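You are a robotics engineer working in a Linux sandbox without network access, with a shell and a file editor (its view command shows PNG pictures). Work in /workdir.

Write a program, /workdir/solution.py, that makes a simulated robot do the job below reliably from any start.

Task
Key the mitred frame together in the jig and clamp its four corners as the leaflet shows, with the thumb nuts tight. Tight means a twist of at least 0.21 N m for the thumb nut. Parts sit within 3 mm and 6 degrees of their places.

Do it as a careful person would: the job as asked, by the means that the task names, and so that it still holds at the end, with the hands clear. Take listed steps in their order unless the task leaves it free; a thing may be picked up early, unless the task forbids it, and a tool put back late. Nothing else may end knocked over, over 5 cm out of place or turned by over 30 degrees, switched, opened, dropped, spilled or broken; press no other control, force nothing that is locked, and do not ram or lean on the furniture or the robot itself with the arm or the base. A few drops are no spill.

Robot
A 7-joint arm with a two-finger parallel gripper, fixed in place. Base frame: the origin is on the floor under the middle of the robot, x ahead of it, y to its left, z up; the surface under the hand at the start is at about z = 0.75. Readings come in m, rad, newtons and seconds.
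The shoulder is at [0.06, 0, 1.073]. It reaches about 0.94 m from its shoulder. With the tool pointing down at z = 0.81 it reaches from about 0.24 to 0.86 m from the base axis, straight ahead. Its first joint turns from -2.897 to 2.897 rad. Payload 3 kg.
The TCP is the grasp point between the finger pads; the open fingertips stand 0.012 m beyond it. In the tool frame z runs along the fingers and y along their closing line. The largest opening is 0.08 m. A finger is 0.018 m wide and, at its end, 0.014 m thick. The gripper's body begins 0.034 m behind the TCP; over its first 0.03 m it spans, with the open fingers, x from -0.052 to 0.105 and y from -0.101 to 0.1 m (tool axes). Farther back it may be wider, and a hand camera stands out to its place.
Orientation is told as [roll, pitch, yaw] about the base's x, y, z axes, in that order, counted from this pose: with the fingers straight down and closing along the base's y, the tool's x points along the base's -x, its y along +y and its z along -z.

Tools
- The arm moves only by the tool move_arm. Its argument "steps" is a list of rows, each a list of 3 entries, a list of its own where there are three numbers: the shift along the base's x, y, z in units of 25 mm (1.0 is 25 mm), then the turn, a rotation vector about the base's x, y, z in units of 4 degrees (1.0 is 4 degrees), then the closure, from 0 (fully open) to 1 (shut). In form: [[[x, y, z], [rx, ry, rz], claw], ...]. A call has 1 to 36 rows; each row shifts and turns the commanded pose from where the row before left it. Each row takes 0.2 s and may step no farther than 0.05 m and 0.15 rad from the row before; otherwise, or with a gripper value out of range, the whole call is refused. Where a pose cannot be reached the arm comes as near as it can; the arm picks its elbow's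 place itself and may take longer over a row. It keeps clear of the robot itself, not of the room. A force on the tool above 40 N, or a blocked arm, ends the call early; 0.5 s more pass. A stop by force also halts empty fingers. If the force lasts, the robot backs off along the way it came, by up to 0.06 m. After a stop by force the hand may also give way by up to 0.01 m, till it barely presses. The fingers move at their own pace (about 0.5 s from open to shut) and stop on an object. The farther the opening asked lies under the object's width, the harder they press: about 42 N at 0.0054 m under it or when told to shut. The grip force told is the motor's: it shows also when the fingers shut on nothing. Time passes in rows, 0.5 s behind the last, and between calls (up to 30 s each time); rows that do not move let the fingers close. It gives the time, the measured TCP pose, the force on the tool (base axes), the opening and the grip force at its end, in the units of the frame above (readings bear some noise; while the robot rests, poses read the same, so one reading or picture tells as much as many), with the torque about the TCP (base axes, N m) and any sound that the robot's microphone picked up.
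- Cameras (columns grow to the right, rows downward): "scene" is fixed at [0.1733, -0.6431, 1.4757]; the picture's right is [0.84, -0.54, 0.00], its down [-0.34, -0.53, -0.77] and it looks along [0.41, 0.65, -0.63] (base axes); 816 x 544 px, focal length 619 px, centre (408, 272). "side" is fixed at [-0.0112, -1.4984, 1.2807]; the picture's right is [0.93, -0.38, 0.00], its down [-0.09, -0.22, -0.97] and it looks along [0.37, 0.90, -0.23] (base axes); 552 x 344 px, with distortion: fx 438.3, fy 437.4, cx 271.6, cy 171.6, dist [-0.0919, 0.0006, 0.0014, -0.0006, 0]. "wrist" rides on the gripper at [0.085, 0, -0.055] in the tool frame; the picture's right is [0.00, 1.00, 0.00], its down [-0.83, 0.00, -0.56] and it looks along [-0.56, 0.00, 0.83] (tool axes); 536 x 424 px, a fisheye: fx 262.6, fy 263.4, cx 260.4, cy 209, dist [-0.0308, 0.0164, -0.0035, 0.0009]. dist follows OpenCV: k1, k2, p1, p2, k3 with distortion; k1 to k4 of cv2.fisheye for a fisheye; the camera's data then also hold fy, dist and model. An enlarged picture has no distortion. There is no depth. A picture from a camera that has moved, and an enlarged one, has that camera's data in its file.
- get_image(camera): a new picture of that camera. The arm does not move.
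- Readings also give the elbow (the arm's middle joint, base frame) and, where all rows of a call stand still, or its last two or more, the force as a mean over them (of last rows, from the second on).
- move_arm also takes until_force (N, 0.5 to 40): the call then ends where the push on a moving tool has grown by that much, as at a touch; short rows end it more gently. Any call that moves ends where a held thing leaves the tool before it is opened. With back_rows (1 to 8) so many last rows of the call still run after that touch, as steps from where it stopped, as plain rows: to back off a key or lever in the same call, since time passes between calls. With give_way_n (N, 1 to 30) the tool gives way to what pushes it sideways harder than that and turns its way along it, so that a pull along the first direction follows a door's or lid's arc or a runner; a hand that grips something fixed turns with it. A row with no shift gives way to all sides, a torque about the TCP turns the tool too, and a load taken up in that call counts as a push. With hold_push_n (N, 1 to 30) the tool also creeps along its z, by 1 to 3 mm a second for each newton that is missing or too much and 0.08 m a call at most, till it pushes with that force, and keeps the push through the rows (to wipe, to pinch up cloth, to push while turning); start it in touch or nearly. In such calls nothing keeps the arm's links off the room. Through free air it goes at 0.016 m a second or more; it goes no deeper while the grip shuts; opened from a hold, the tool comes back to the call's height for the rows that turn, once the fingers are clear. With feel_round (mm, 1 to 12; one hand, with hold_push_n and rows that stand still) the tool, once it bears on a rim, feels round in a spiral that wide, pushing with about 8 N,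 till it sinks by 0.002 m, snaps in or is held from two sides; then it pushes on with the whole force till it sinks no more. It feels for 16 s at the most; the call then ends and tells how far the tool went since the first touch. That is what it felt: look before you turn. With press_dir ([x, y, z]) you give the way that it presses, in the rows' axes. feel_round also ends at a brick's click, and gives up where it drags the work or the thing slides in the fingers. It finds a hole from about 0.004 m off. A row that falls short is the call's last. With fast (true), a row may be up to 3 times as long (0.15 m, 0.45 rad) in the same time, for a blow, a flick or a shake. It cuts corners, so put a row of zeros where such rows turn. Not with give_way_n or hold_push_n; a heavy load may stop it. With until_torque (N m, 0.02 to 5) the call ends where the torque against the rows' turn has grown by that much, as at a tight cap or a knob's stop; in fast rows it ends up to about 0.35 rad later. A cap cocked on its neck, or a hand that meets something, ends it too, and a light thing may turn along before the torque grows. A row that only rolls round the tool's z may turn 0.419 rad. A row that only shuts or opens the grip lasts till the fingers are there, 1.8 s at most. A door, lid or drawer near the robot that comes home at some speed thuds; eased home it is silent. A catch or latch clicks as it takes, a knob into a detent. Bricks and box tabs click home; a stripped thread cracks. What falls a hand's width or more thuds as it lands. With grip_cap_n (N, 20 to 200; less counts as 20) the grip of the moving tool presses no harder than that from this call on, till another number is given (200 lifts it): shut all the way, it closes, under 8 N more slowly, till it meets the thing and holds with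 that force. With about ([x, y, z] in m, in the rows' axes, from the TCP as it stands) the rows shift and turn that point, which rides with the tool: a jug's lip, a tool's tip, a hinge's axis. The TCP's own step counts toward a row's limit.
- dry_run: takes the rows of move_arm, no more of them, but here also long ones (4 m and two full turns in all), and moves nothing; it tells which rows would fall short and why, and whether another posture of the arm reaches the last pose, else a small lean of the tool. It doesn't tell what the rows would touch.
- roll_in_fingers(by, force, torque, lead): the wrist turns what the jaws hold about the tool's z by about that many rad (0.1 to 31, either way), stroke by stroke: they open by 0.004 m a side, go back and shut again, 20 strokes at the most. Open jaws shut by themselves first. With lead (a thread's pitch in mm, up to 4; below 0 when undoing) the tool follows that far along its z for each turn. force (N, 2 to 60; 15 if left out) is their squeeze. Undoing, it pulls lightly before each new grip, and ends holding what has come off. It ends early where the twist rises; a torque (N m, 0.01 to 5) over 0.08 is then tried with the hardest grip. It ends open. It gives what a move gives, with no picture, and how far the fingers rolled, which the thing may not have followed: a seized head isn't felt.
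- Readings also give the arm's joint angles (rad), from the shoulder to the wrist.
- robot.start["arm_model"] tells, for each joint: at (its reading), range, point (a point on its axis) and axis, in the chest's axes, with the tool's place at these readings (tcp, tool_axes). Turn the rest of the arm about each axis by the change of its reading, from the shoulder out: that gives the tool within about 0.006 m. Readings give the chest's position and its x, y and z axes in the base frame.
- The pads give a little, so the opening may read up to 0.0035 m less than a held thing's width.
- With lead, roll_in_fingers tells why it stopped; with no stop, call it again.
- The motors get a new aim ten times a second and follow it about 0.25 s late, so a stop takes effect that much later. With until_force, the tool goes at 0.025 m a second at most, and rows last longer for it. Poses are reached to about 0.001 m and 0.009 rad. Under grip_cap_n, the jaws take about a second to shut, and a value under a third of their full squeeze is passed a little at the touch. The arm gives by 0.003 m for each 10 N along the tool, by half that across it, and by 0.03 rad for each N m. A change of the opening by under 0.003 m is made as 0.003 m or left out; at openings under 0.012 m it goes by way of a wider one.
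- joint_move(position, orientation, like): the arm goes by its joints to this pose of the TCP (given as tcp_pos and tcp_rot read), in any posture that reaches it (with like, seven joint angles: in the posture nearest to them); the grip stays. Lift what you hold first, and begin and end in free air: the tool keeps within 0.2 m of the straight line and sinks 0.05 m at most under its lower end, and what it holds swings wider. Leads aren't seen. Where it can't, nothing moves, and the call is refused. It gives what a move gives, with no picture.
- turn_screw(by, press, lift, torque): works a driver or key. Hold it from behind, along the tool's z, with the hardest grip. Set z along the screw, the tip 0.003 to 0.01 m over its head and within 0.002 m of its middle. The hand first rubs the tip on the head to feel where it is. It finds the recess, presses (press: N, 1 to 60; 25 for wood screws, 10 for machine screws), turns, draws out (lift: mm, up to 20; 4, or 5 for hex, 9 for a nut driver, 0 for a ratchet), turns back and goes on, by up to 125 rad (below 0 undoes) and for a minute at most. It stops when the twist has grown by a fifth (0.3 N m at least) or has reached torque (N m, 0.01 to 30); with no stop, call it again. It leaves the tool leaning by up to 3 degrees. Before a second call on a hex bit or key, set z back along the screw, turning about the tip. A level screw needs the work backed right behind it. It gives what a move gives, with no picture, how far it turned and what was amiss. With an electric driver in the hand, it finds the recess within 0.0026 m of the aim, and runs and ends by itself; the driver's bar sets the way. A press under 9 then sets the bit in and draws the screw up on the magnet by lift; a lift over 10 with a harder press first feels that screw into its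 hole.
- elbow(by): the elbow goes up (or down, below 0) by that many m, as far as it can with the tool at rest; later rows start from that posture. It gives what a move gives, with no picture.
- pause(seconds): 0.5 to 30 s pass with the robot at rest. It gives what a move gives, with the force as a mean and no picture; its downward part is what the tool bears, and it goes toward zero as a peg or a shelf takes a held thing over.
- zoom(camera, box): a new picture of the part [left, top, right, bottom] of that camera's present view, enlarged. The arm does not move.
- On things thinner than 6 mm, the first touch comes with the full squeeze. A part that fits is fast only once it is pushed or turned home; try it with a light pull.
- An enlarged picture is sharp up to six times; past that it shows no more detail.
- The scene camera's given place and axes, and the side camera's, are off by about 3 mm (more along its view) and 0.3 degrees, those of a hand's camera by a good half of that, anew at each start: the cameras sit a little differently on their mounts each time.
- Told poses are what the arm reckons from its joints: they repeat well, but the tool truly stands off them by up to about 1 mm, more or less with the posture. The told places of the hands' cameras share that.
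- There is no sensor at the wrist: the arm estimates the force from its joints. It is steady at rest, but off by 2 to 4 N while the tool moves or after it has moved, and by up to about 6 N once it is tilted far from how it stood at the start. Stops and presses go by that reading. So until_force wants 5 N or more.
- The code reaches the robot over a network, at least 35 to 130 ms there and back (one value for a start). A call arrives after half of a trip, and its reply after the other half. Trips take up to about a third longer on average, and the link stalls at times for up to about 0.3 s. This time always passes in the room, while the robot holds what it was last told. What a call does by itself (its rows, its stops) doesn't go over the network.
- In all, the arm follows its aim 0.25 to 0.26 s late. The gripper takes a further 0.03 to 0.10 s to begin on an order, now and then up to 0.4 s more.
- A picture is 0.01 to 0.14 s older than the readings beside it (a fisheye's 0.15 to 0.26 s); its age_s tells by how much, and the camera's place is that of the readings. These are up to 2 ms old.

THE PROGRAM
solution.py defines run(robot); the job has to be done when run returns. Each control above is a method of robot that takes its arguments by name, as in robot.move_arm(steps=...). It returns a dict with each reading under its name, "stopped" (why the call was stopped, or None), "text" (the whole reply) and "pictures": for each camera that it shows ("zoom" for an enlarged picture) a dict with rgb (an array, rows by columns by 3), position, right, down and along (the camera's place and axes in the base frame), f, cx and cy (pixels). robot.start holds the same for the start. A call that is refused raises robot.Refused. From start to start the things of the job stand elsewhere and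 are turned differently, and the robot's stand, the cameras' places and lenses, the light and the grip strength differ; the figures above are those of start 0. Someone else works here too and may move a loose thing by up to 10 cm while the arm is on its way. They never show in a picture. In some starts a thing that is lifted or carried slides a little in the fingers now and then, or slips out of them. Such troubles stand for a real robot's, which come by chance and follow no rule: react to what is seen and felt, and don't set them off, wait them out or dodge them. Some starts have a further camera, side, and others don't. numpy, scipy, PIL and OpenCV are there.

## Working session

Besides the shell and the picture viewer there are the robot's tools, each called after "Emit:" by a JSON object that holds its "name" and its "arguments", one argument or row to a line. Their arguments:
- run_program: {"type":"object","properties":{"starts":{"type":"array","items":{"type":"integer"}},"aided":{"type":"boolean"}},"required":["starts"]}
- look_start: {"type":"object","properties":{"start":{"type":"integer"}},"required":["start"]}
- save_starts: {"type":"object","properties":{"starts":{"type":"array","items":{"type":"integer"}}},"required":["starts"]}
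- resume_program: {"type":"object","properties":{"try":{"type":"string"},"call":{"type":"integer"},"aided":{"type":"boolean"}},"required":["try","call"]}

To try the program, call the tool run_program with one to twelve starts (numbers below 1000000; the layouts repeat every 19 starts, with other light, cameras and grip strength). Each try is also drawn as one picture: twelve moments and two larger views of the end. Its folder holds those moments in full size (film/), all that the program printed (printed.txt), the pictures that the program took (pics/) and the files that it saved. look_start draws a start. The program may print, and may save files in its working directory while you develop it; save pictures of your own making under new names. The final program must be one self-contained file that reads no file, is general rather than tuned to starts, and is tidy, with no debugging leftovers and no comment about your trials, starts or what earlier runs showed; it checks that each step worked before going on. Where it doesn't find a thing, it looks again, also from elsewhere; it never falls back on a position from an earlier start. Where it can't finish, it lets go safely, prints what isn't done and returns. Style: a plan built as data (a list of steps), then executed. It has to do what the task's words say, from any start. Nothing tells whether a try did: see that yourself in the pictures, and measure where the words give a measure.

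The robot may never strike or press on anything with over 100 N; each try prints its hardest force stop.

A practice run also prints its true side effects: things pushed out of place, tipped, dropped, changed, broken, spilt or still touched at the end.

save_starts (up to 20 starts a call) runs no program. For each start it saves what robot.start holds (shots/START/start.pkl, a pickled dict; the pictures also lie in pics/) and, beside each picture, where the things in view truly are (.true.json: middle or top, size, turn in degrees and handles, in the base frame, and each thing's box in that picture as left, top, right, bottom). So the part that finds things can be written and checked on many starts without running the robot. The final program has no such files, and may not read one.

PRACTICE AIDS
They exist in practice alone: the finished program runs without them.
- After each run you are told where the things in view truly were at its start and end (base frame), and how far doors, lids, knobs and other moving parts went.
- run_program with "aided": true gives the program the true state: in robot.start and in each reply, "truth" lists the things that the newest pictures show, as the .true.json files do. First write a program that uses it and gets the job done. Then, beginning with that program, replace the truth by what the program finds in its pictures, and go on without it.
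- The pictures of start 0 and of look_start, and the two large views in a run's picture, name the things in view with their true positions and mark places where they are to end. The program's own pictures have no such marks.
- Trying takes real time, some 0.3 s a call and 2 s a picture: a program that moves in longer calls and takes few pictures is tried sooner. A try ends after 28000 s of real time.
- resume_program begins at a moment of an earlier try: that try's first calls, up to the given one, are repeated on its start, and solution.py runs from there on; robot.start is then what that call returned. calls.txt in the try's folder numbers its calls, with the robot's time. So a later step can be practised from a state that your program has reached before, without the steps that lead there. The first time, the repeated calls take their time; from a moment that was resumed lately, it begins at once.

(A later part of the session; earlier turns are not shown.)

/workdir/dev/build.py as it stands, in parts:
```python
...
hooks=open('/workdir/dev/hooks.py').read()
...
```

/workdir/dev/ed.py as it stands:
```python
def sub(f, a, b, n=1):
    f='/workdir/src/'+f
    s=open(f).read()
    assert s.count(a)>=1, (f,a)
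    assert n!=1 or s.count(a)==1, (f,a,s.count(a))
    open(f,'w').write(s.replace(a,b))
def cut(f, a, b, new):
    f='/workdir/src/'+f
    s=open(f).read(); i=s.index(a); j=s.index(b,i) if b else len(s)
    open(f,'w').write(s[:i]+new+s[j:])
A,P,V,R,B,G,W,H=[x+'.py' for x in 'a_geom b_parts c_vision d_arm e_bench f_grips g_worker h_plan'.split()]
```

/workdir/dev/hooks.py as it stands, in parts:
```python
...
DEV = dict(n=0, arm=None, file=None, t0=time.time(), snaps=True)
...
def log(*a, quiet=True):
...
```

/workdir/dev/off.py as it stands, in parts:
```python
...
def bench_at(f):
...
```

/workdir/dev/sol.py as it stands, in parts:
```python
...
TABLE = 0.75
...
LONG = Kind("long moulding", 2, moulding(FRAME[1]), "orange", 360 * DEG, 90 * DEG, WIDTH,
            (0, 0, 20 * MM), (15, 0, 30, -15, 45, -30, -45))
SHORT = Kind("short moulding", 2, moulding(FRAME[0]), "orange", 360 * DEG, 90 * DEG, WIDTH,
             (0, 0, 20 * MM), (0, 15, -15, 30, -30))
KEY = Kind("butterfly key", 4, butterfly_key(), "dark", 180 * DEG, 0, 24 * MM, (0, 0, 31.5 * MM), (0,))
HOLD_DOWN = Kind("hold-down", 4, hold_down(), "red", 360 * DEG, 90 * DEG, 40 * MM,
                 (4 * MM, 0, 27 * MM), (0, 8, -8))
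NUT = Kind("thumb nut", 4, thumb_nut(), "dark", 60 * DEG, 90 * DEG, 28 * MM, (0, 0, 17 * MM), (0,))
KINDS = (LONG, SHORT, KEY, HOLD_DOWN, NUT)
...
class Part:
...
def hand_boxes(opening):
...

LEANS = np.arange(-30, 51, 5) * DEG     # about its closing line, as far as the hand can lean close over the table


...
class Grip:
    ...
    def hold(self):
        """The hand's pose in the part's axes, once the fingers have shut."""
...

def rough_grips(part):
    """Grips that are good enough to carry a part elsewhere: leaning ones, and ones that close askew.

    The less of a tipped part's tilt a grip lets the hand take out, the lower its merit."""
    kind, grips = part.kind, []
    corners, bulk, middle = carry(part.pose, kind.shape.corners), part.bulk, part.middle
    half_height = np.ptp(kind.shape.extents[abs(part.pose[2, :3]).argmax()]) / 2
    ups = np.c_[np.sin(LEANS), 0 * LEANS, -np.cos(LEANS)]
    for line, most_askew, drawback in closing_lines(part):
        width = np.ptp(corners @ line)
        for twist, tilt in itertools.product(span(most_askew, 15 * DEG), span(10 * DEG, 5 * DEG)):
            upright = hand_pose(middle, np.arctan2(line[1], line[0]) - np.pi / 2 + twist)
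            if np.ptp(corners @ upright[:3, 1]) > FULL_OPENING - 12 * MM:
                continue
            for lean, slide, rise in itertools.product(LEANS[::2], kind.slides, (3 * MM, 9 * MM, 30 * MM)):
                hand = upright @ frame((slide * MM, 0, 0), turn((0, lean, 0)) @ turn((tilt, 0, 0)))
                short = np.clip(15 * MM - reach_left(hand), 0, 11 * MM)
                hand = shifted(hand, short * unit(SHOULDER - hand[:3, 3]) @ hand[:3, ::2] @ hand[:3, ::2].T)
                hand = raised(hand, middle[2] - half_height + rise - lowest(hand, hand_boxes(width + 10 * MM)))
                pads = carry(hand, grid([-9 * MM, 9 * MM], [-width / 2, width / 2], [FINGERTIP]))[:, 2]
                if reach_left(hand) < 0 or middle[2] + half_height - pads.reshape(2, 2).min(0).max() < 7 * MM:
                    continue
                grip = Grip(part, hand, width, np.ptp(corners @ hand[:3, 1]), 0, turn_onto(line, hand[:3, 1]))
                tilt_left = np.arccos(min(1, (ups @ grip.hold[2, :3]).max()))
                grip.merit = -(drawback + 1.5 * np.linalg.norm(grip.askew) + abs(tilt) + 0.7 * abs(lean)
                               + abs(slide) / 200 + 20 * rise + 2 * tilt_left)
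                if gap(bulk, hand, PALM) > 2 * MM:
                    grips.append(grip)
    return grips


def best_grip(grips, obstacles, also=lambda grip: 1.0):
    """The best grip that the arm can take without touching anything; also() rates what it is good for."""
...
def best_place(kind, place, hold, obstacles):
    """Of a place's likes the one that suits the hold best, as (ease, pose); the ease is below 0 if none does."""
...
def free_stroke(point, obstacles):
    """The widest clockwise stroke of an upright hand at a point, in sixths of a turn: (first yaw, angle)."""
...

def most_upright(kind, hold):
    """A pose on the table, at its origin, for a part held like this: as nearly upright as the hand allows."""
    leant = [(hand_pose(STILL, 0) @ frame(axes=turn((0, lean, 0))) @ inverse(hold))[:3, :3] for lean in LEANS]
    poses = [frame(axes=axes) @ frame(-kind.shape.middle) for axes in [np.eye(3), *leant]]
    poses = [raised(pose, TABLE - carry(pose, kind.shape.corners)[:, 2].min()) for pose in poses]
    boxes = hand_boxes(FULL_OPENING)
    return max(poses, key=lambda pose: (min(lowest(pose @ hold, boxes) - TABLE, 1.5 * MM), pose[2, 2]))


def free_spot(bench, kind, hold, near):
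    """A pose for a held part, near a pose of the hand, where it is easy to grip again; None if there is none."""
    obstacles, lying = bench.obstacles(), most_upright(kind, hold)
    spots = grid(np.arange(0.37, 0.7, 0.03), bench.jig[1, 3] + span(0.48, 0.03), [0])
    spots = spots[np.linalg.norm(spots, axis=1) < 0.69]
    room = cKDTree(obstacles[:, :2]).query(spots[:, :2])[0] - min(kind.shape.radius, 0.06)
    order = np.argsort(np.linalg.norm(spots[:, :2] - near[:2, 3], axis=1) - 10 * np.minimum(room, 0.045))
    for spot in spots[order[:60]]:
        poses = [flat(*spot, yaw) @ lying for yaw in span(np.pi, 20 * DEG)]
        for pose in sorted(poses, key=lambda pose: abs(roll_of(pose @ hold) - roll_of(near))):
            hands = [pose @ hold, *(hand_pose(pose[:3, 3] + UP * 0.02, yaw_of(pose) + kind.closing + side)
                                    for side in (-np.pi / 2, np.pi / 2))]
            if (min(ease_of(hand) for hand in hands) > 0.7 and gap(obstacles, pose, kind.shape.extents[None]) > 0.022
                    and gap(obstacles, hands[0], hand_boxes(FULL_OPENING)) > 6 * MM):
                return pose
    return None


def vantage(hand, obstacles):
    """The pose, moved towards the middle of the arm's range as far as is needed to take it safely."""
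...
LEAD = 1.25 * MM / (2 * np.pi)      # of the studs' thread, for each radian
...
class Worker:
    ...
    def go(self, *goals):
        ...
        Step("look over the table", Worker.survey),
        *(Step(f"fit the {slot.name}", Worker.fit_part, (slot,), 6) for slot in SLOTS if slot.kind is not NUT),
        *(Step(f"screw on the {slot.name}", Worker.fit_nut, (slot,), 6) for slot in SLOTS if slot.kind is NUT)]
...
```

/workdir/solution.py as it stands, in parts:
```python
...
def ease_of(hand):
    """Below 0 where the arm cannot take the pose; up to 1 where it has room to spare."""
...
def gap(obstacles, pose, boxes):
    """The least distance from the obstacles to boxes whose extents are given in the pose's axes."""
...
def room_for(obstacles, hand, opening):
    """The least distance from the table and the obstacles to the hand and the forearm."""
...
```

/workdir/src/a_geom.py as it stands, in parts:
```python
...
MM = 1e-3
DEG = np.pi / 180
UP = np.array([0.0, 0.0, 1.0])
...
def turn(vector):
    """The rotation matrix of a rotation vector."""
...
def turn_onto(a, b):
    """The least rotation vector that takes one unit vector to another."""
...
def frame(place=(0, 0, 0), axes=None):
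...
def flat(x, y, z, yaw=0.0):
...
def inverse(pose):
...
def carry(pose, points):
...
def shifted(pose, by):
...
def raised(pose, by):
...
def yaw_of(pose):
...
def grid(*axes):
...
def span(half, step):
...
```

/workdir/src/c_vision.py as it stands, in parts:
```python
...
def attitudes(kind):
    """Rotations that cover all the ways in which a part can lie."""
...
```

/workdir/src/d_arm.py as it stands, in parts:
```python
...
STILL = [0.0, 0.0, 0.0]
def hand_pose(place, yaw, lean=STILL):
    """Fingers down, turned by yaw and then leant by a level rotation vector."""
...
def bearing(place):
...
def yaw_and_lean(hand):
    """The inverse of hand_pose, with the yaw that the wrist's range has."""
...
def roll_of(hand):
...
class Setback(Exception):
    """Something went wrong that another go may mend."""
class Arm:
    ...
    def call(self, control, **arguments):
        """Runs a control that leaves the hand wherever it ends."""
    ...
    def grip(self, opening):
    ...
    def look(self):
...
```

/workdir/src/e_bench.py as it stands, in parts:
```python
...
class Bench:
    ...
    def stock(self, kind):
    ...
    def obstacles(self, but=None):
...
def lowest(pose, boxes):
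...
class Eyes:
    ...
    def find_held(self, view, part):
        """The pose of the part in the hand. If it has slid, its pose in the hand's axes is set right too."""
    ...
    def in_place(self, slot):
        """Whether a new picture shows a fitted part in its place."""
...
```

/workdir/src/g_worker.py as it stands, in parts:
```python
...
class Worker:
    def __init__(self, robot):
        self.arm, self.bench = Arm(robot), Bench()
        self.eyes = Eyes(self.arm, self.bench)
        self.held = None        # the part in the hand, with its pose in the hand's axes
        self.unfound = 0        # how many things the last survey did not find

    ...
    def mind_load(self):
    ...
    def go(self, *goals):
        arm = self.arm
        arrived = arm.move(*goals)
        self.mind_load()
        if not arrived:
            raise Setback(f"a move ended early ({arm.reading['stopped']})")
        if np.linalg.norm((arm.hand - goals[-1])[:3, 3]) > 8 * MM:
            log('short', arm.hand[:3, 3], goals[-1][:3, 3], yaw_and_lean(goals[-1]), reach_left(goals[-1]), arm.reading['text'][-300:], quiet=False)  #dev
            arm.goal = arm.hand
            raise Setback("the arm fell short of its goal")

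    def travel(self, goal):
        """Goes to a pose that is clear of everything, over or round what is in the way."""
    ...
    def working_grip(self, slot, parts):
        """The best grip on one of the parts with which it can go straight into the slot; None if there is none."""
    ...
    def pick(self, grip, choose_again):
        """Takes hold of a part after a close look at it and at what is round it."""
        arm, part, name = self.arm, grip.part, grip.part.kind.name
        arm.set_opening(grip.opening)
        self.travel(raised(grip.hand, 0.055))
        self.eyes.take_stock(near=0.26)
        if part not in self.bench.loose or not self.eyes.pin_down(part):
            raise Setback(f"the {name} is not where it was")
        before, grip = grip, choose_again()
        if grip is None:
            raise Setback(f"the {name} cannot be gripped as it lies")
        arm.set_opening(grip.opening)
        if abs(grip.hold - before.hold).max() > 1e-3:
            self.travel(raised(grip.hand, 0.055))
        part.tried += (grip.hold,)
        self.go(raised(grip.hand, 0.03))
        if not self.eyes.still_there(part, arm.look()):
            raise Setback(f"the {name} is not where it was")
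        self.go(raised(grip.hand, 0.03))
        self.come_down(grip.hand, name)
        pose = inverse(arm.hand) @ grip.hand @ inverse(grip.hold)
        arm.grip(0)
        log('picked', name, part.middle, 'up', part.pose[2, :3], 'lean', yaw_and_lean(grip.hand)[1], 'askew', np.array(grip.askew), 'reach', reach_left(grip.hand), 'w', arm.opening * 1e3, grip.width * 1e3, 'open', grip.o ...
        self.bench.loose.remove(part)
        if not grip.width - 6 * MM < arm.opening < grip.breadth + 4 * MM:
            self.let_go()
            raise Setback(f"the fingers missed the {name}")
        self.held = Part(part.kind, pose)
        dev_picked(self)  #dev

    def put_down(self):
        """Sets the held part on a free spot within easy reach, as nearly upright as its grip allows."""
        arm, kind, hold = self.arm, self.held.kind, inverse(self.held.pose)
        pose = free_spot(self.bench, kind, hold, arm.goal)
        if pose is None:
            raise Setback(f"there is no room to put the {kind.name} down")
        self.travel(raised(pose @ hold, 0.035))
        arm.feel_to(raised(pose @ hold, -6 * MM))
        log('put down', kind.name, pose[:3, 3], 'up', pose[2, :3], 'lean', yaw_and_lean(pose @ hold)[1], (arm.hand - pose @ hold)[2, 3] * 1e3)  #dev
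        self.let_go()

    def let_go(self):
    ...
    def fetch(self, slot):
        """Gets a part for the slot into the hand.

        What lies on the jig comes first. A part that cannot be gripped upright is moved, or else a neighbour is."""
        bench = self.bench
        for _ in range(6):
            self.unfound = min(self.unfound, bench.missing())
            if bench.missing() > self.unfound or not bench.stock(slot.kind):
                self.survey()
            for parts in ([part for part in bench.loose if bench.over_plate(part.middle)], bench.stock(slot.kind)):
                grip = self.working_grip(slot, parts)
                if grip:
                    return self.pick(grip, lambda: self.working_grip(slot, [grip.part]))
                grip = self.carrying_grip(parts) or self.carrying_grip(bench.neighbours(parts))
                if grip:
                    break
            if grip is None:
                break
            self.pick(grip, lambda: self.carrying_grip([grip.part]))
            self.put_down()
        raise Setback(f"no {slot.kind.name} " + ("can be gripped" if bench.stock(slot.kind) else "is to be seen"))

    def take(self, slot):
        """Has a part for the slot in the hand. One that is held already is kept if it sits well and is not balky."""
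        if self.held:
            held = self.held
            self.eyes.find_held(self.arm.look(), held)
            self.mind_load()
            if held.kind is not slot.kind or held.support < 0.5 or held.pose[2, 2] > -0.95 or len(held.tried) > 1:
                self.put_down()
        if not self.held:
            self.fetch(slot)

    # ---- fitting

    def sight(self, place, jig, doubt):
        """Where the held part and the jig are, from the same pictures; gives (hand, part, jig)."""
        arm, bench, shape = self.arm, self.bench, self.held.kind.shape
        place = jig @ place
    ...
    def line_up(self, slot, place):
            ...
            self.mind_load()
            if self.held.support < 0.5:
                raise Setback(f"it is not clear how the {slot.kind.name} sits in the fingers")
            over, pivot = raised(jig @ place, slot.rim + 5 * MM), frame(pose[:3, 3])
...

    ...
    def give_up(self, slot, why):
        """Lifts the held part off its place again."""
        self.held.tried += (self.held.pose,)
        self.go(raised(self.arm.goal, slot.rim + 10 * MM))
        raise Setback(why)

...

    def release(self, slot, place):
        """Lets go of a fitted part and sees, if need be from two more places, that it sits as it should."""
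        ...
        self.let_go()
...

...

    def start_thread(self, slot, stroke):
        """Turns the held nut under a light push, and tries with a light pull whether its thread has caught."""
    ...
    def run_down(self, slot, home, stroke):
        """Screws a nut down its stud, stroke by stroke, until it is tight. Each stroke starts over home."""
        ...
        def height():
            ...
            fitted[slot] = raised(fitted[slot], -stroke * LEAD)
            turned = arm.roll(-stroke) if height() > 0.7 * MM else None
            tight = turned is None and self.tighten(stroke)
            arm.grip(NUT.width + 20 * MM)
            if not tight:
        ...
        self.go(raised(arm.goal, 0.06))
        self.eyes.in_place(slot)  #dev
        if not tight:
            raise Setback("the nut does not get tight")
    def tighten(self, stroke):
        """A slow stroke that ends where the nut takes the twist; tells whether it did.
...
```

```bash
cd /workdir; dev/py - <<'E'
from ed import *
sub(W,'''            turned = arm.roll(-stroke) if height() > 0.7 * MM else None
            tight = turned is None and self.tighten(stroke)
''','''            if height() > 0.7 * MM:
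                arm.roll(-stroke)
            else:
                tight = self.tighten(stroke)
''')
sub(W,'''        self.unfound = 0  ''','''        self.goes = 0           # how often it may yet be tried in its place without a new grip
        self.unfound = 0  ''')
sub(W,'''                    return self.pick(grip, lambda: self.working_grip(slot, [grip.part]))
''','''                    self.pick(grip, lambda: self.working_grip(slot, [grip.part]))
                    self.goes = 2
                    return
''')
sub(W,'''        self.held = Part(part.kind, pose)
''','''        self.held, self.goes = Part(part.kind, pose), 0
''')
cut(W,'    def take(self','    # ---- fitting','''    def take(self, slot):
        """Has a part for the slot in the hand. One that is held already is kept if it is worth another go."""
        if self.held:
            self.eyes.find_held(self.arm.look(), self.held)
            if self.held.support < 0.5 or not self.goes:
                self.put_down()
        if not self.held:
            self.fetch(slot)
        self.goes -= 1

''')
sub(W,'''            self.mind_load()
            if self.held.support < 0.5:
''','''            if self.held.support < 0.5:
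''')
sub(W,'''        self.held.tried += (self.held.pose,)
''','')
cut(W,'    def release(self','    def start_thread','''    def confirm(self, slot):
        """Sees, if need be from two more sides, that a fitted part sits as it should."""
        bench = self.bench
        over = carry(bench.jig, slot.place[:3, 3]) + UP * 0.1
        for roll in (None, 0, 120 * DEG):
            hand = None if roll is None else vantage(hand_pose(over, bearing(over) + roll), bench.obstacles())
            if hand is not None:
                self.travel(hand)
            if self.eyes.in_place(slot):
                return
        del bench.fitted[slot]
        raise Setback(f"the {slot.kind.name} does not sit in its place")

    def fit_part(self, slot):
        bench = self.bench
        if slot not in bench.fitted:
            self.take(slot)
            _, pose = best_place(slot.kind, bench.jig @ slot.place, inverse(self.held.pose), bench.obstacles())
            place = inverse(bench.jig) @ pose
            self.place(slot, place)
            bench.fitted[slot] = place
            self.let_go()
        self.confirm(slot)

    def fit_nut(self, slot):
        bench = self.bench
        if slot not in bench.fitted:
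            self.take(slot)
        stud = carry(bench.jig @ slot.place, NUT.grip_at)
        yaw, stroke = free_stroke(stud, bench.obstacles(but=slot))
        if slot not in bench.fitted:
            place = flat(*slot.place[:3, 3], yaw_of(hand_pose(STILL, yaw) @ self.held.pose) - yaw_of(bench.jig))
            self.place(slot, place)
            self.start_thread(slot, stroke)
            bench.fitted[slot] = raised(place, THREAD - stroke * LEAD)
            self.let_go()
        self.run_down(slot, hand_pose(stud, yaw), stroke)
        self.confirm(slot)

''')
sub(W,"        self.eyes.in_place(slot)  #dev\n","")
sub(H,"(slot,), 6)","(slot,), 10)",2)
E
cat >> dev/hooks.py <<'E'
def dev_picked(w):
    """Practice drops: (x, y in jig axes or None, height, lean, tilt, heading)."""
    if not DEV.get('drops'): return
    spec = DEV['drops'].pop(0)
    if spec is None: return
    x, y, h, lean, tilt, heading = spec
    a = w.arm
    at = carry(w.bench.jig, [x, y, 0]) if x is not None else a.goal[:3, 3] + [0, 0, 0]
    hand = hand_pose(at, bearing(at) + np.clip(roll_of(a.goal), -1, 2.5)) @ frame(axes=turn((0, lean * DEG, 0)) @ turn((tilt * DEG, 0, 0)))
    hand = raised(hand, TABLE + h - lowest(hand @ w.held.pose, w.held.kind.shape.extents[None]))
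    hand = raised(hand, max(0, TABLE + 0.07 - lowest(hand, hand_boxes(0.08))))
    d = np.array([np.cos(heading * DEG), np.sin(heading * DEG), 0]) * 0.03
    w.travel(shifted(hand, -2 * d))
    row = lambda c: [(d / 0.025).tolist(), STILL, c]
    a.call(a.robot.move_arm, steps=[row(1), row(0.1), row(0.1), [STILL, STILL, 0.1], [[0, 0, 1], STILL, 0.1], [STILL, STILL, 1], [STILL, STILL, 1], [STILL, STILL, 1]])
    log('DROPPED', w.held.kind.name, spec, at, quiet=False)
    w.mind_load()
E
cat > dev/tail_drops.py <<'E'

import json
DEV.update(json.load(open('/workdir/dev/conf.json')))
E
python3 dev/build.py dev; dev/py - <<'E'
from off import *
import time
b=bench_at('runs/018_start3/ck/'+sorted(os.listdir('runs/018_start3/ck'),key=lambda s:int(s[:-4]))[2])
for k in KINDS:
    t=time.time(); a=attitudes(k); p=b.stock(k)[0]
    g=rough_grips(p); t1=time.time(); best=best_grip(g,b.obstacles(but=p)); 
    print(k.name,len(a),len(g),round(t1-t,1),round(time.time()-t1,1),best and (best.merit,yaw_and_lean(best.hand),best.askew,best.hold[:3,3]))
    t=time.time(); print('  spot',free_spot(b,k,best.hold,best.hand)[:3].ravel(),time.time()-t)
# tipped
for k,ax in ((KEY,(0,90,0)),(KEY,(90,0,0)),(NUT,(90,0,0)),(NUT,(0,90,0)),(NUT,(180,0,0)),(NUT,(52,0,0)),(HOLD_DOWN,(90,0,0)),(HOLD_DOWN,(0,-90,0)),(HOLD_DOWN,(180,0,0)),(SHORT,(90,0,0))):
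    pose=flat(0.45,-0.05,0,0.4)@frame(axes=turn(np.array(ax)*DEG))@frame(-k.shape.middle); pose=raised(pose,TABLE-carry(pose,k.shape.corners)[:,2].min())
    p=Part(k,pose); best=best_grip(rough_grips(p),np.zeros((0,3)))
    if not best: print(k.name,ax,None); continue
    m=most_upright(k,best.hold)
    print(k.name,ax,round(best.merit,2),'lean',np.linalg.norm(yaw_and_lean(best.hand)[1])/DEG,'w',best.width,'left',np.arccos(m[2,2])/DEG,'lean',np.linalg.norm(yaw_and_lean(m@best.hold)[1])/DEG, lowest(m@best.hold,hand_boxes(.08))-TABLE)
E
```

```text
long moulding 52360 367 0.5 0.1 (np.float64(1.8199999701976775), (np.float64(0.0870891641056537), array([ 0., -0.,  0.])), array([0., 0., 0.]), array([0.   , 0.   , 0.021]))
  spot [-0.766  0.643  0.     0.4   -0.643 -0.766  0.     0.318  0.     0.     1.     0.75 ] 0.026697635650634766
short moulding 23712 202 0.2 0.0 (np.float64(1.8199999999999998), (np.float64(1.158851809657386), array([ 0., -0.,  0.])), array([ 0.,  0., -0.]), array([0.   , 0.   , 0.021]))
  spot [-0.94  -0.342  0.     0.43   0.342 -0.94   0.     0.468  0.     0.     1.     0.75 ] 0.013993501663208008
butterfly key 1248 2209 0.8 0.1 (np.float64(1.8199999999999998), (np.float64(-0.591269486973259), array([ 0., -0.,  0.])), array([0., 0., 0.]), array([0.   , 0.   , 0.021]))
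  spot [ 0.5   -0.866  0.     0.64   0.866  0.5    0.    -0.252  0.     0.     1.     0.75 ] 0.011896133422851562
hold-down 4416 151 0.6 0.1 (np.float64(0.6007144416194158), (np.float64(2.1533241968861283), array([-0.583, -0.384,  0.   ])), array([0.   , 0.   , 0.262]), array([-0.007,  0.   ,  0.024]))
  spot [ 0.174  0.985  0.     0.428 -0.985  0.174  0.    -0.392  0.     0.     1.     0.75 ] 0.010817766189575195
thumb nut 768 216 0.6 0.0 (np.float64(1.301698590886755), (np.float64(-0.09031515396631773), array([-0.047, -0.521,  0.   ])), array([ 0.,  0., -0.]), array([-0.01 ,  0.   ,  0.025]))
  spot [-0.174  0.985  0.     0.61  -0.985 -0.174  0.    -0.282  0.     0.     1.     0.75 ] 0.04778885841369629
butterfly key (0, 90, 0) 0.46 lean 50.00000000000001 w 0.016000000000000014 left 10.000000000000012 lean 29.99999999999999 0.0021420354833319166
butterfly key (90, 0, 0) 0.88 lean 19.999999999999993 w 0.02400000000000002 left 19.999999999999993 lean 49.999999999999986 0.006606937279968084
thumb nut (90, 0, 0) 0.7 lean 29.999999999999996 w 0.032200000000000006 left 24.99999999999999 lean 34.999999999999986 0.0023625447790293075
thumb nut (0, 90, 0) 0.86 lean 50.00000000000001 w 0.02894253272020597 left 25.000000000000004 lean 14.999999999999995 0.002207335984791836
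thumb nut (180, 0, 0) -2.04 lean 30.000000000000004 w 0.028942532720206 left 100.0 lean 49.999999999999986 0.005336033547702845
thumb nut (52, 0, 0) 1.35 lean 0.0 w 0.03220000000000006 left 17.000000000000007 lean 35.0 0.0023646252779888632
hold-down (90, 0, 0) 0.7 lean 29.999999999999996 w 0.06360000000000005 left 9.999999999999975 lean 49.999999999999986 0.004252745019389215
hold-down (0, -90, 0) 0.68 lean 29.999999999999996 w 0.040000000000000036 left 9.999999999999975 lean 49.999999999999986 0.007899356750394992
hold-down (180, 0, 0) -2.04 lean 29.99999999999999 w 0.040000000000000036 left 100.00000000000001 lean 49.999999999999986 0.020797515269994515
short moulding (90, 0, 0) -1.32 lean 0.0 w 0.018000000000000044 left 90.0 lean 50.0 0.06755368858628108
```

```bash
cd /workdir; dev/py - <<'E'
from ed import *
sub(G,'''LEANS = np.arange(-30, 51, 5) * DEG     # about its closing line, as far as the hand can lean close over the table
''','''LEANS = np.array([-30, -25, -20, -10, 0, 10, 20, 30, 35, 40, 45, 50]) * DEG     # of the hand, about its closing line
UPS = np.array([-UP @ turn((0, lean, 0)) @ turn((tilt, 0, 0)) for lean in LEANS for tilt in span(0.7, 10 * DEG)])
''')
sub(G,'''    ups = np.c_[np.sin(LEANS), 0 * LEANS, -np.cos(LEANS)]
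''','')
sub(G,"LEANS[::2], kind.slides, (3 * MM, 9 * MM, 30 * MM)","LEANS, kind.slides, (3 * MM, 9 * MM, 27 * MM)")
sub(G,'''                tilt_left = np.arccos(min(1, (ups @ grip.hold[2, :3]).max()))
''','''                tilt_left = np.arccos(min(1, best_up(kind, grip.hold, width)[2]))
''')
sub(G,'''def rough_grips(part):''','''def best_up(kind, hold, width):
    """The way, in a held part's axes, to point up as it is set down: as near its own upright as the hand allows."""
    ups = np.vstack([UP, UPS @ hold[:3, :3].T])
    boxes = hand_boxes(width + 8 * MM)
    hand_low = ups @ hold[:3, 3] + (boxes * (ups @ hold[:3, :3])[:, None, :, None]).min(3).sum(2).min(1)
    room = hand_low - (kind.shape.corners @ ups.T).min(0)
    return ups[np.argmax(np.minimum(room / MM, 1.5) + ups[:, 2])]


def rough_grips(part):''')
cut(G,'def most_upright(','    spots = grid(','''def free_spot(bench, kind, hold, width, near):
    """A pose for a held part, near a pose of the hand, where it is easy to grip again; None if there is none."""
    lying = frame(axes=turn(turn_onto(best_up(kind, hold, width), UP))) @ frame(-kind.shape.middle)
    lying, obstacles = raised(lying, TABLE - carry(lying, kind.shape.corners)[:, 2].min()), bench.obstacles()
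''')
sub(W,'free_spot(self.bench, kind, hold, arm.goal)','free_spot(self.bench, kind, hold, arm.opening, arm.goal)')
E
python3 dev/build.py dev; cat > dev/t_grips.py <<'E'
from off import *
import time
b=bench_at('runs/018_start3/ck/'+sorted(os.listdir('runs/018_start3/ck'),key=lambda s:int(s[:-4]))[2])
for k,ax in ((KEY,(0,0,0)),(KEY,(0,90,0)),(KEY,(90,0,0)),(NUT,(90,0,0)),(NUT,(0,90,0)),(NUT,(180,0,0)),(NUT,(52,0,0)),(HOLD_DOWN,(90,0,0)),(HOLD_DOWN,(0,-90,0)),(HOLD_DOWN,(180,0,0)),(SHORT,(90,0,0)),(LONG,(0,8,0)),(LONG,(20,0,0))):
    pose=flat(0.45,-0.05,0,0.4)@frame(axes=turn(np.array(ax)*DEG))@frame(-k.shape.middle); pose=raised(pose,TABLE-carry(pose,k.shape.corners)[:,2].min())
    t=time.time();p=Part(k,pose); best=best_grip(rough_grips(p),np.zeros((0,3)))
    if not best: print(k.name,ax,None); continue
    m=free_spot(b,k,best.hold,best.width,best.hand)
    print(k.name,ax,'%.2f lean %.0f w %.1f left %.0f lean %.0f room %.1f t %.1f'%(best.merit,np.linalg.norm(yaw_and_lean(best.hand)[1])/DEG,best.width*1e3,np.arccos(min(1,m[2,2]))/DEG,np.linalg.norm(yaw_and_lean(m@best.hold)[1])/DEG, (lowest(m@best.hold,hand_boxes(best.width+.008))-TABLE)*1e3,time.time()-t),best.hold[:3,3]*1e3)
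E
dev/py dev/t_grips.py
```

```text
butterfly key (0, 0, 0) 1.82 lean 0 w 24.0 left 0 lean 0 room 9.0 t 2.5 [ 0.  0. 21.]
butterfly key (0, 90, 0) 0.46 lean 50 w 16.0 left 10 lean 30 room 2.1 t 2.1 [-11.889   0.     14.375]
butterfly key (90, 0, 0) 0.99 lean 25 w 24.0 left 15 lean 50 room 5.1 t 1.3 [ 0.    15.679 14.375]
thumb nut (90, 0, 0) 0.30 lean 20 w 32.2 left 25 lean 45 room 1.7 t 2.8 [0.    8.883 9.5  ]
thumb nut (0, 90, 0) 0.46 lean 40 w 28.9 left 25 lean 25 room 1.5 t 2.5 [-7.878  0.     9.5  ]
thumb nut (180, 0, 0) -2.02 lean 30 w 28.9 left 100 lean 51 room 1.8 t 2.1 [ 0.     0.    -6.163]
thumb nut (52, 0, 0) 1.30 lean 10 w 28.9 left 0 lean 48 room 2.8 t 2.0 [ 2.617  8.755 17.521]
hold-down (90, 0, 0) 0.70 lean 30 w 63.6 left 10 lean 50 room 4.3 t 4.5 [ 9.8    5.163 15.   ]
hold-down (0, -90, 0) 0.74 lean 30 w 40.0 left 10 lean 50 room 7.4 t 9.0 [21.163  0.    15.   ]
hold-down (180, 0, 0) -1.81 lean 30 w 40.0 left 92 lean 61 room 2.2 t 4.2 [ 1.8   -0.     4.837]
short moulding (90, 0, 0) -0.02 lean 0 w 18.0 left 53 lean 44 room 6.6 t 4.0 [0. 3. 9.]
long moulding (0, 8, 0) 1.94 lean 0 w 36.0 left 0 lean 8 room 1.8 t 0.6 [-0.835  0.    14.942]
long moulding (20, 0, 0) 1.46 lean 5 w 36.0 left 0 lean 0 room 6.1 t 0.8 [ 0.     0.8   18.144]
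```

```bash
cd /workdir; python3 - <<'E'
s=open('dev/hooks.py').read()
s=s[:s.index('def dev_picked')]+'''def dev_picked(w, slot):
    """Practice drops, at random."""
    if not DEV.get('drop_p'): return
    a = w.arm
    rng = DEV.setdefault('rng', np.random.default_rng(int(abs(w.bench.jig[1, 3]) * 1e6) + DEV.get('seed', 0)))
    if slot in DEV.setdefault('dropped', []): return
    DEV['dropped'].append(slot)
    if rng.random() > DEV['drop_p'].get(slot.kind.name, 0): return
    if rng.random() < DEV.get('on_jig', 0.6): at = carry(w.bench.jig, [rng.uniform(-0.16, 0.1), rng.uniform(-0.18, 0.18), 0])
    else: at = a.goal[:3, 3] + 0.4 * rng.random() * (w.bench.jig[:3, 3] - a.goal[:3, 3])
    lean = rng.uniform(-25, 50) * (rng.random() < DEV.get('lean_p', 0.5)) * (0.2 if slot.kind.shape.radius > 0.05 else 1)
    hand = hand_pose(at, bearing(at) + np.clip(roll_of(a.goal), -1, 2.5)) @ frame(axes=turn((0, lean * DEG, 0)))
    box = w.held.kind.shape.extents[None]
    hand = raised(hand, TABLE + 0.052 - lowest(hand @ w.held.pose, box))
    heading = rng.uniform(0, 6.28)
    d = np.array([np.cos(heading), np.sin(heading), 0]) * 0.035
    ob = w.bench.obstacles()
    while min(min(gap(ob, shifted(hand, k * d) @ w.held.pose, box), room_for(ob, shifted(hand, k * d), 0.08)) for k in np.arange(-2, 1.1, 0.25)) < 0.012:
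        hand = shifted(hand, [-0.001, 0, 0.005])
    if min(ease_of(shifted(hand, k * d)) for k in (-2, 1)) < 0.3: return
    w.travel(shifted(hand, -2 * d))
    row = lambda c: [(d / 0.025).tolist(), STILL, c]
    a.call(a.robot.move_arm, steps=[row(1), row(0.1), row(0.1), [STILL, STILL, 0.1], [[0, 0, 1], STILL, 0.1], [STILL, STILL, 1], [STILL, STILL, 1], [STILL, STILL, 1]])
    log('DROPPED', w.held.kind.name, 'lean', lean, 'jig axes', carry(inverse(w.bench.jig), hand[:3, 3]), quiet=False)
    w.mind_load()
'''
open('dev/hooks.py','w').write(s)
E
dev/py - <<'E'
from ed import *
sub(W,"        dev_picked(self)  #dev\n","")
sub(W,"                    self.goes = 2\n","                    self.goes = 2\n                    dev_picked(self, slot)  #dev\n")
E
echo '{"drop_p":{"long moulding":0.5,"short moulding":0.6,"butterfly key":0.7,"hold-down":0.5,"thumb nut":0.7}}' > dev/conf.json
python3 dev/build.py drops; python3 -m pyflakes solution.py 2>/dev/null | head
```

```text
(no output)
```

Emit:
{"name": "run_program", "arguments": {
  "starts": [3,7]
}}

```text
start 3: the program ran to its end; ended at 1846 s after 782 calls; force stops 0; side effects: none; picture: runs/019_start3/film.png
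truly, at the start (base frame, m): long mitred moulding middle [0.625, 0.273, 0.759], turned -175.0 degrees; short mitred moulding middle [0.727, 0.431, 0.759], turned -6.0 degrees; long mitred moulding middle [0.638, 0.341, 0.759], turned 0.0 degrees; short mitred moulding middle [0.569, 0.563, 0.759], turned 66.0 degrees; butterfly key middle [0.714, -0.229, 0.764], turned 1.0 degrees; corner hold-down middle [0.553, -0.18, 0.765], turned 65.0 degrees; butterfly key middle [0.829, -0.221, 0.764], turned 136.0 degrees; corner hold-down middle [0.557, -0.392, 0.765], turned 44.0 degrees; butterfly key middle [0.75, -0.381, 0.764], turned 11.0 degrees; corner hold-down middle [0.43, -0.218, 0.765], turned 103.0 degrees; butterfly key middle [0.702, -0.306, 0.764], turned -124.0 degrees; corner hold-down middle [0.846, -0.411, 0.765], turned -72.0 degrees; thumb nut middle [0.532, -0.272, 0.759], turned 58.0 degrees; thumb nut middle [0.656, -0.365, 0.759], turned -91.0 degrees; thumb nut middle [0.705, -0.18, 0.759], turned 10.0 degrees; thumb nut middle [0.888, -0.277, 0.759], turned 115.0 degrees
truly, at the end (base frame, m): long mitred moulding middle [0.403, 0.181, 0.777], turned 7.0 degrees; short mitred moulding middle [0.727, 0.431, 0.759], turned -6.0 degrees; long mitred moulding middle [0.737, 0.05, 0.777], turned 90.0 degrees; short mitred moulding middle [0.569, 0.563, 0.759], turned 66.0 degrees; butterfly key middle [0.714, -0.229, 0.764], turned 1.0 degrees; corner hold-down middle [0.553, -0.18, 0.765], turned 65.0 degrees; butterfly key middle [0.829, -0.221, 0.764], turned 136.0 degrees; corner hold-down middle [0.557, -0.392, 0.765], turned 44.0 degrees; butterfly key middle [0.75, -0.381, 0.764], turned 11.0 degrees; corner hold-down middle [0.43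, -0.218, 0.765], turned 103.0 degrees; butterfly key middle [0.702, -0.306, 0.764], turned -124.0 degrees; corner hold-down middle [0.846, -0.411, 0.765], turned -72.0 degrees; thumb nut middle [0.532, -0.272, 0.759], turned 58.0 degrees; thumb nut middle [0.656, -0.365, 0.759], turned -91.0 degrees; thumb nut middle [0.705, -0.18, 0.759], turned 10.0 degrees; thumb nut middle [0.888, -0.277, 0.759], turned 115.0 degrees
near long moulding: the long moulding is not where it was
 798.6 make out long moulding 0.251 [0.4763,0.187,0.7504] up [-0.5645,0.8247,-0.0337] blob 510 [0.4939,0.1913,0.7769]
 844.6 make out long moulding 0.308 [0.4862,0.1902,0.792] up [0.8742,-0.4853,-0.0164] blob 443 [0.496,0.1911,0.7756]
fit the near long moulding: the long moulding is not where it was
 941.2 make out long moulding 0.275 [0.4734,0.1885,0.7651] up [0.5892,-0.8076,0.0254] blob 549 [0.492,0.1914,0.7779]
 987.1 make out long moulding 0.270 [0.4887,0.1928,0.7894] up [-0.8718,-0.4898,0.0055] blob 446 [0.4965,0.1912,0.7751]
fit the near long moulding: the long moulding is not where it was
1081.1 make out long moulding 0.261 [0.4625,0.1843,0.7667] up [-0.5844,0.8,0.1357] blob 529 [0.493,0.1914,0.7776]
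1126.5 make out long moulding 0.270 [0.4641,0.1877,0.7729] up [-0.6216,-0.7829,0.026] blob 440 [0.4971,0.191,0.7754]
fit the near long moulding: the long moulding is not where it was
1221.4 make out long moulding 0.312 [0.4663,0.1877,0.7709] up [0.2782,0.9601,-0.0296] blob 577 [0.4904,0.1913,0.7776]
1266.3 make out long moulding 0.273 [0.4582,0.1872,0.7682] up [0.6688,-0.743,-0.0266] blob 470 [0.4956,0.1912,0.7759]
fit the near long moulding: the long moulding is not where it was
1357.6 make out long moulding 0.245 [0.471,0.1849,0.7621] up [0.6003,-0.7918,0.1125] blob 495 [0.4943,0.1914,0.7777]
1400.4 make out long moulding 0.317 [0.4817,0.1897,0.8] up [-0.8742,-0.4853,0.0173] blob 426 [0.4962,0.191,0.7759]
fit the near long moulding: the long moulding is not where it was
1489.1 make out long moulding 0.259 [0.4663,0.1834,0.7622] up [-0.5625,0.8166,0.1295] blob 527 [0.4931,0.1914,0.7775]
1531.7 make out long moulding 0.262 [0.4611,0.1873,0.7712] up [-0.6337,-0.7727,0.0368] blob 455 [0.4958,0.191,0.7757]
fit the near long moulding: the long moulding is not where it was
1622.2 make out long moulding 0.277 [0.4653,0.1845,0.7655] up [-0.5742,0.806,0.1435] blob 570 [0.4911,0.1912,0.7783]
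1664.4 make out long moulding 0.294 [0.484,0.1901,0.7955] up [0.8739,-0.4813,0.0686] blob 445 [0.4966,0.1911,0.7759]
fit the near long moulding: the long moulding is not where it was
1755.2 make out long moulding 0.254 [0.4739,0.1876,0.7646] up [-0.5718,-0.8172,-0.0718] blob 484 [0.495,0.1914,0.7771]
1797.0 make out long moulding 0.271 [0.4745,0.1881,0.7873] up [0.6592,-0.7494,0.0615] blob 466 [0.4956,0.1912,0.7763]
fit the near long moulding: the long moulding is not where it was
Not done: fit the near long moulding

start 7: the program ran to its end; ended at 1298 s after 742 calls; force stops 0; side effects: none; picture: runs/019_start7/film.png
truly, at the start (base frame, m): long mitred moulding middle [0.727, 0.28, 0.759], turned 177.0 degrees; short mitred moulding middle [0.723, 0.418, 0.759], turned -2.0 degrees; long mitred moulding middle [0.741, 0.352, 0.759], turned -3.0 degrees; short mitred moulding middle [0.715, 0.565, 0.759], turned -98.0 degrees; butterfly key middle [0.617, -0.383, 0.764], turned 121.0 degrees; corner hold-down middle [0.382, -0.213, 0.765], turned -152.0 degrees; butterfly key middle [0.689, -0.288, 0.764], turned 170.0 degrees; corner hold-down middle [0.456, -0.317, 0.765], turned 147.0 degrees; butterfly key middle [0.715, -0.241, 0.764], turned 83.0 degrees; corner hold-down middle [0.631, -0.215, 0.765], turned -154.0 degrees; butterfly key middle [0.757, -0.349, 0.764], turned -164.0 degrees; corner hold-down middle [0.788, -0.243, 0.765], turned -15.0 degrees; thumb nut middle [0.497, -0.112, 0.759], turned 67.0 degrees; thumb nut middle [0.875, -0.174, 0.759], turned -25.0 degrees; thumb nut middle [0.84, -0.363, 0.759], turned -18.0 degrees; thumb nut middle [0.529, -0.178, 0.759], turned 100.0 degrees
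truly, at the end (base frame, m): long mitred moulding middle [0.643, 0.05, 0.777], turned -90.0 degrees; short mitred moulding middle [0.715, 0.152, 0.777], turned -180.0 degrees; long mitred moulding middle [0.787, 0.05, 0.777], turned 90.0 degrees; short mitred moulding middle [0.716, -0.052, 0.777], turned 0.0 degrees; butterfly key middle [0.643, -0.052, 0.782], turned -45.0 degrees; corner hold-down middle [0.815, -0.079, 0.783], turned 135.0 degrees; butterfly key middle [0.788, 0.152, 0.782], turned -45.0 degrees; corner hold-down middle [0.814, 0.178, 0.783], turned -135.0 degrees; butterfly key middle [0.643, 0.152, 0.783], turned 45.0 degrees; corner hold-down middle [0.616, 0.179, 0.783], turned -46.0 degrees; butterfly key middle [0.787, -0.052, 0.782], turned -134.0 degrees; corner hold-down middle [0.639, -0.219, 0.765], turned 79.0 degrees; thumb nut middle [0.497, -0.112, 0.759], turned 67.0 degrees; thumb nut middle [0.875, -0.174, 0.759], turned -25.0 degrees; thumb nut middle [0.84, -0.363, 0.759], turned -18.0 degrees; thumb nut middle [0.529, -0.178, 0.759], turned 100.0 degrees
 190.8 DROPPED short moulding lean 0.729 jig axes [-0.1137,0.2471,0.0604]
fit the right short moulding: the short moulding slipped out of the fingers
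 261.4 DROPPED butterfly key lean 0.000 jig axes [-0.0008,-0.1968,0.0655]
fit the far right butterfly key: the butterfly key slipped out of the fingers
 324.8 DROPPED butterfly key lean -17.504 jig axes [-0.1288,-0.1382,0.0862]
fit the near left butterfly key: the butterfly key slipped out of the fingers
 373.2 DROPPED butterfly key lean 23.674 jig axes [0.016,0.1618,0.0811]
fit the near right butterfly key: the butterfly key slipped out of the fingers
 421.7 make out butterfly key 0.257 [0.7553,0.2318,0.7569] up [-0.9175,0.1196,0.3793] blob 462 [0.7491,0.2343,0.7626]
 464.4 make out butterfly key 0.299 [0.7883,0.2316,0.7564] up [-0.9382,0.1087,0.3285] blob 522 [0.7752,0.2334,0.763]
 506.2 make out butterfly key 0.244 [0.6647,0.2312,0.7557] up [-0.9975,-0.0701,0.0087] blob 681 [0.6634,0.2341,0.7635]
 549.5 make out butterfly key 0.152 [0.7813,0.1946,0.8091] up [0.5469,0.5979,0.5859] blob 110 [0.7758,0.2292,0.7674]
 608.8 make out butterfly key 0.188 [0.8209,0.2334,0.7547] up [-0.8775,0.0673,0.4749] blob 709 [0.7955,0.2334,0.7641]
 651.4 make out butterfly key 0.765 [0.7638,0.3282,0.7582] up [0.0313,0.9993,-0.0221] blob 424 [0.7648,0.3277,0.7631]
 757.5 DROPPED hold-down lean 38.728 jig axes [-0.0682,-0.2247,0.0715]
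fit the far left hold-down: the hold-down slipped out of the fingers
 814.4 DROPPED hold-down lean 0.000 jig axes [-0.0022,0.1683,0.0709]
fit the far right hold-down: the hold-down slipped out of the fingers
fit the near right hold-down: the hold-down does not go into its place
fit the near right hold-down: the hold-down does not go into its place
fit the near right hold-down: the hold-down does not go into its place
fit the near right hold-down: the hold-down does not go into its place
fit the near right hold-down: the hold-down does not go into its place
fit the near right hold-down: the hold-down does not go into its place
fit the near right hold-down: the hold-down does not go into its place
fit the near right hold-down: the hold-down does not go into its place
fit the near right hold-down: the hold-down does not go into its place
fit the near right hold-down: the hold-down does not go into its place
Not done: fit the near right hold-down
```

```bash
cd /workdir; dev/lg 019_start3 60 330 190 "sight\|held\|miss" | head -40; echo; dev/lg 019_start7 373 760 260 "sight\|held\|miss" | head -40;  dev/lg 019_start7 930 1060 160 | head -50
```

```text
  65.5 pin long moulding 0.810 [1.68 1.62 0.00|0.0 0.0 1.1]
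  72.2 picked long moulding [0.6231,0.2721,0.759] up [0.,0.,1.] lean [0.,-0.,0.] askew [0,0,0] reach 0.159 w 35.400 36.000 open 48.000 err [0.1671,0.4127,-0.9217] [0.3, 1.1, -0.7] 32.300
  78.5 DROPPED long moulding lean 0.000 jig axes [0.0329,0.0875,0.0737]
  78.5 SETBACK fit the far long moulding the long moulding slipped out of the fingers
 115.5 oddities [([(0.712), (0.165)], 'orange'), ([(0.71), (0.167)], 'orange'), ([(0.688), (0.199)], 'orange'), ([(0.708), (0.152)], 'orange'), ([(0.662), (0.211)], 'orange')]
 130.7 make out long moulding 0.572 [0.7039,0.1595,0.7831] up [0.0238,0.9997,-0.0021] blob 2176 [0.7237,0.1427,0.7783]
 179.9 make out long moulding 0.433 [0.7148,0.1466,0.7843] up [-0.0606,0.9933,0.0982] blob 2722 [0.7157,0.1506,0.7789]
 229.3 make out long moulding 0.455 [0.7112,0.1451,0.7498] up [-0.1983,-0.9801,-0.0124] blob 2999 [0.7133,0.1523,0.7804]
 292.3 oddities [([(0.712), (0.171)], 'orange'), ([(0.708), (0.174)], 'orange'), ([(0.758), (0.15)], 'orange')]
 308.4 make out long moulding 0.846 [0.7043,0.1596,0.785] up [-0.0035,1.,-0.0029] blob 1939 [0.7192,0.1496,0.774]
 308.4 oddities 

 373.2 DROPPED butterfly key lean 23.674 jig axes [0.016,0.1618,0.0811]
 373.2 SETBACK fit the near right butterfly key the butterfly key slipped out of the fingers
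 405.2 oddities [([(0.746), (0.234)], 'dark'), ([(0.727), (-0.036)], 'dark'), ([(0.98), (0.188)], 'dark'), ([(0.759), (0.326)], 'dark'), ([(0.664), (-0.175)], 'dark'), ([(0.628), (-0.174)], 'dark'), ([(0.801), (0.174)], 'dark'), ([(0.709), (-0.015)], 'dark'), 
 421.7 make out butterfly key 0.257 [0.7553,0.2318,0.7569] up [-0.9175,0.1196,0.3793] blob 462 [0.7491,0.2343,0.7626]
 464.4 make out butterfly key 0.299 [0.7883,0.2316,0.7564] up [-0.9382,0.1087,0.3285] blob 522 [0.7752,0.2334,0.763]
 506.2 make out butterfly key 0.244 [0.6647,0.2312,0.7557] up [-0.9975,-0.0701,0.0087] blob 681 [0.6634,0.2341,0.7635]
 549.5 make out butterfly key 0.152 [0.7813,0.1946,0.8091] up [0.5469,0.5979,0.5859] blob 110 [0.7758,0.2292,0.7674]
 592.0 oddities [([(0.767), (0.234)], 'dark'), ([(0.76), (0.323)], 'dark'), ([(0.759), (0.18)], 'dark'), ([(0.953), (0.19)], 'dark'), ([(0.769), (0.124)], 'dark'), ([(0.698), (0.017)], 'dark'), ([(0.761), (0.317)], 'dark'), ([(0.766), (0.128)], 'dark'), ([(0.8
 608.8 make out butterfly key 0.188 [0.8209,0.2334,0.7547] up [-0.8775,0.0673,0.4749] blob 709 [0.7955,0.2334,0.7641]
 651.4 make out butterfly key 0.765 [0.7638,0.3282,0.7582] up [0.0313,0.9993,-0.0221] blob 424 [0.7648,0.3277,0.7631]
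 651.4 oddities 
 683.6 pin butterfly key 0.919 [0.19 -0.00 0.06|0.0 1.3 -0.0]
 691.9 picked butterfly key [0.7637,0.328,0.7582] up [0.0313,0.9993,-0.0221] lean [-0.1769,-0.3989,0.] askew [0.0286,-0.0127,0.] reach 0.069 w 23.000 24.000 open 36.508 err [0.3031,-0.5363,-0.5169] [-0.3, -0.5, 2.1] 39.400
 701.3 put down butterfly key [0.6074,0.3235,0.7523] up [-0.001,0.2852,0.9585] lean [-0.6675,-0.5621,0.] -0.687
 709.8 oddities 
 709.8 oddities 
 709.8 oddities 
 716.9 pin butterfly key 0.971 [-0.33 0.58 0.00|0.0 0.0 1.2]
 723.3 picked butterfly key [0.6076,0.3239,0.7643] up [0.,0.,1.] lean [0.,-0.,0.] askew [0,0,0] reach 0.164 w 23.500 24.000 open 36.000 err [0.4668,-0.6099,-0.0509] [-0.9, 0.6, 1.9] 40.500
 737.6  lowered near right butterfly key 0.198 [-1.9, 0.5, 1.9] True
 740.5  check near right butterfly key jig 0.81 part 0.87 [0.02 -0.11 -0.00|-0.0 -0.0 3.9]
 740.5 checkpoint 416 fit the far left hold-down real 696.578
 744.3 pin hold-down 0.986 [0.18 -1.45 0.00|0.0 0.0 -1.0]
 751.2 picked hold-down [0.6319,-0.2146,0.765] up [0.,0.,1.] lean [0.,-0.,0.] askew [0,0,0] reach 0.185 w 39.500 40.000 open 52.000 err [-0.3678,0.2922,-0.0326] [0.6, 0.2, 1.3] 40.000
 757.5 DROPPED hold-down lean 38.728 jig axes [-0.0682,-0.2247,0.0715]
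 757.5 SETBACK fit the far left hold-down the hold-down slipped out of the fingers
 946.8  felt near right hold-down 17.172 0.0, 1.0]]
 948.4 SETBACK fit the near right hold-down the hold-down does not go into its place
 948.4  held 0.66 hold-down [-0.38 0.61 -0.31|0.6 2.9 -2.4] w 39.800
 948.4   slid? 0.68 [-0.30 0.62 -0.43|0.6 4.6 -2.1]
 948.4   slid? 0.66 [-0.27 0.61 -0.45|0.6 2.9 -1.9]
 948.4   slid? 0.67 [-0.31 0.62 -0.40|0.7 6.0 -2.1]
 954.4 put down hold-down [0.6383,-0.2293,0.75] up [0.,0.,1.] lean [0.,-0.,0.] -0.664
 961.1 oddities 
 961.1 oddities 
 961.1 oddities 
 961.1 survey [0, 0, 0, 1, 4] missing 0 jig [0.7158,0.0503] leaflet (array([ 0.92605396, -0.0309736 ]), (-0.015477652297020186))
 966.0 pin hold-down 0.780 [-0.14 0.41 0.00|0.0 0.0 0.2]
 973.0 picked hold-down [0.6395,-0.22,0.765] up [0.,0.,1.] lean [0.,-0.,0.] askew [0,0,0] reach 0.179 w 39.800 40.000 open 52.000 err [-0.1722,-0.3571,-0.7351] 
 976.0  held 0.75 hold-down [-0.31 0.50 -0.11|0.2 4.4 -8.1] w 39.800
 976.0  sight jig 0.71 [0.23 0.73 -0.18|-0.3 0.2 0.8]
 976.0   miss 0.979 [0.41,0.67,-44.91,0.,0.,-7.44]
 978.8  held 0.73 hold-down [-0.32 0.50 -0.12|0.1 3.4 -8.2] w 39.800
 978.8  sight jig 0.90 [0.10 0.07 0.01|0.0 -0.0 0.1]
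 978.8   miss 0.349 [0.0753,0.2957,0.3507,0.,0.,1.1103]
 982.3  lowered near right hold-down 18.151 [0.3, -0.3, 2.1] True
 992.6  felt near right hold-down 17.651 0.0, 1.0]] stopped in row 2: it sank and bears again, or is held from two sides; the commanded pose is now the measured
 994.3 SETBACK fit the near right hold-down the hold-down does not go into its place
 994.3  held 0.69 hold-down [-0.28 0.41 -0.11|0.6 3.1 -7.5] w 39.800
 994.3   slid? 0.70 [-0.33 0.40 -0.02|0.8 9.0 -6.8]
 994.3   slid? 0.68 [-0.29 0.41 -0.08|0.6 6.7 -7.3]
 994.3   slid? 0.69 [-0.28 0.41 -0.10|0.5 5.4 -7.4]
 996.2  held 0.75 hold-down [-0.34 0.48 -0.09|0.3 4.5 -7.6] w 39.800
 996.2  sight jig 0.68 [0.39 0.70 0.04|-0.3 0.1 0.9]
 996.2   miss 0.761 [-0.6,-0.11,-45.42,0.,0.,-5.14]
 999.1  held 0.74 hold-down [-0.33 0.50 -0.10|0.2 4.0 -8.2] w 39.800
 999.1  sight jig 0.91 [0.04 0.04 0.00|0.0 -0.0 -0.0]
 999.1   miss 0.740 [0.2,0.55,0.28,0.,0.,-5.45]
1001.4  held 0.74 hold-down [-0.30 0.48 -0.12|0.0 3.3 -8.0] w 39.800
1001.4  sight jig 0.90 [-0.01 0.01 -0.00|0.0 0.0 0.0]
1001.4   miss 0.687 [-0.52,-0.24,-0.44,0.,0.,3.22]
1003.7  held 0.75 hold-down [-0.31 0.48 -0.11|0.1 3.8 -8.0] w 39.800
1003.7  sight jig 0.89 [-0.02 0.01 -0.00|0.0 0.0 0.0]
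1003.7   miss 0.701 [-0.53,-0.24,-0.43,0.,0.,3.25]
1007.1  lowered near right hold-down 17.632 [0.9, 0.3, 1.2] True
1024.4  felt near right hold-down 17.132 01, 0.0001, 1.0]]
1026.0 SETBACK fit the near right hold-down the hold-down does not go into its place
1026.0  held 0.70 hold-down [-0.32 0.40 -0.10|0.6 1.5 -7.0] w 39.800
1026.0   slid? 0.70 [-0.30 0.40 -0.12|0.5 2.2 -7.0]
1026.0   slid? 0.70 [-0.36 0.40 -0.05|0.8 4.7 -6.8]
1026.0   slid? 0.70 [-0.29 0.40 -0.14|0.5 1.2 -7.1]
1032.0 put down hold-down [0.6383,-0.2293,0.75] up [0.,0.,1.] lean [-0.002,0.0003,0.] 0.014
1039.2 oddities 
1039.2 oddities 
1039.2 oddities 
1039.2 survey [0, 0, 0, 1, 4] missing 0 jig [0.7158,0.0503] leaflet (array([ 0.92605396, -0.0309736 ]), (-0.015477652297020186))
```

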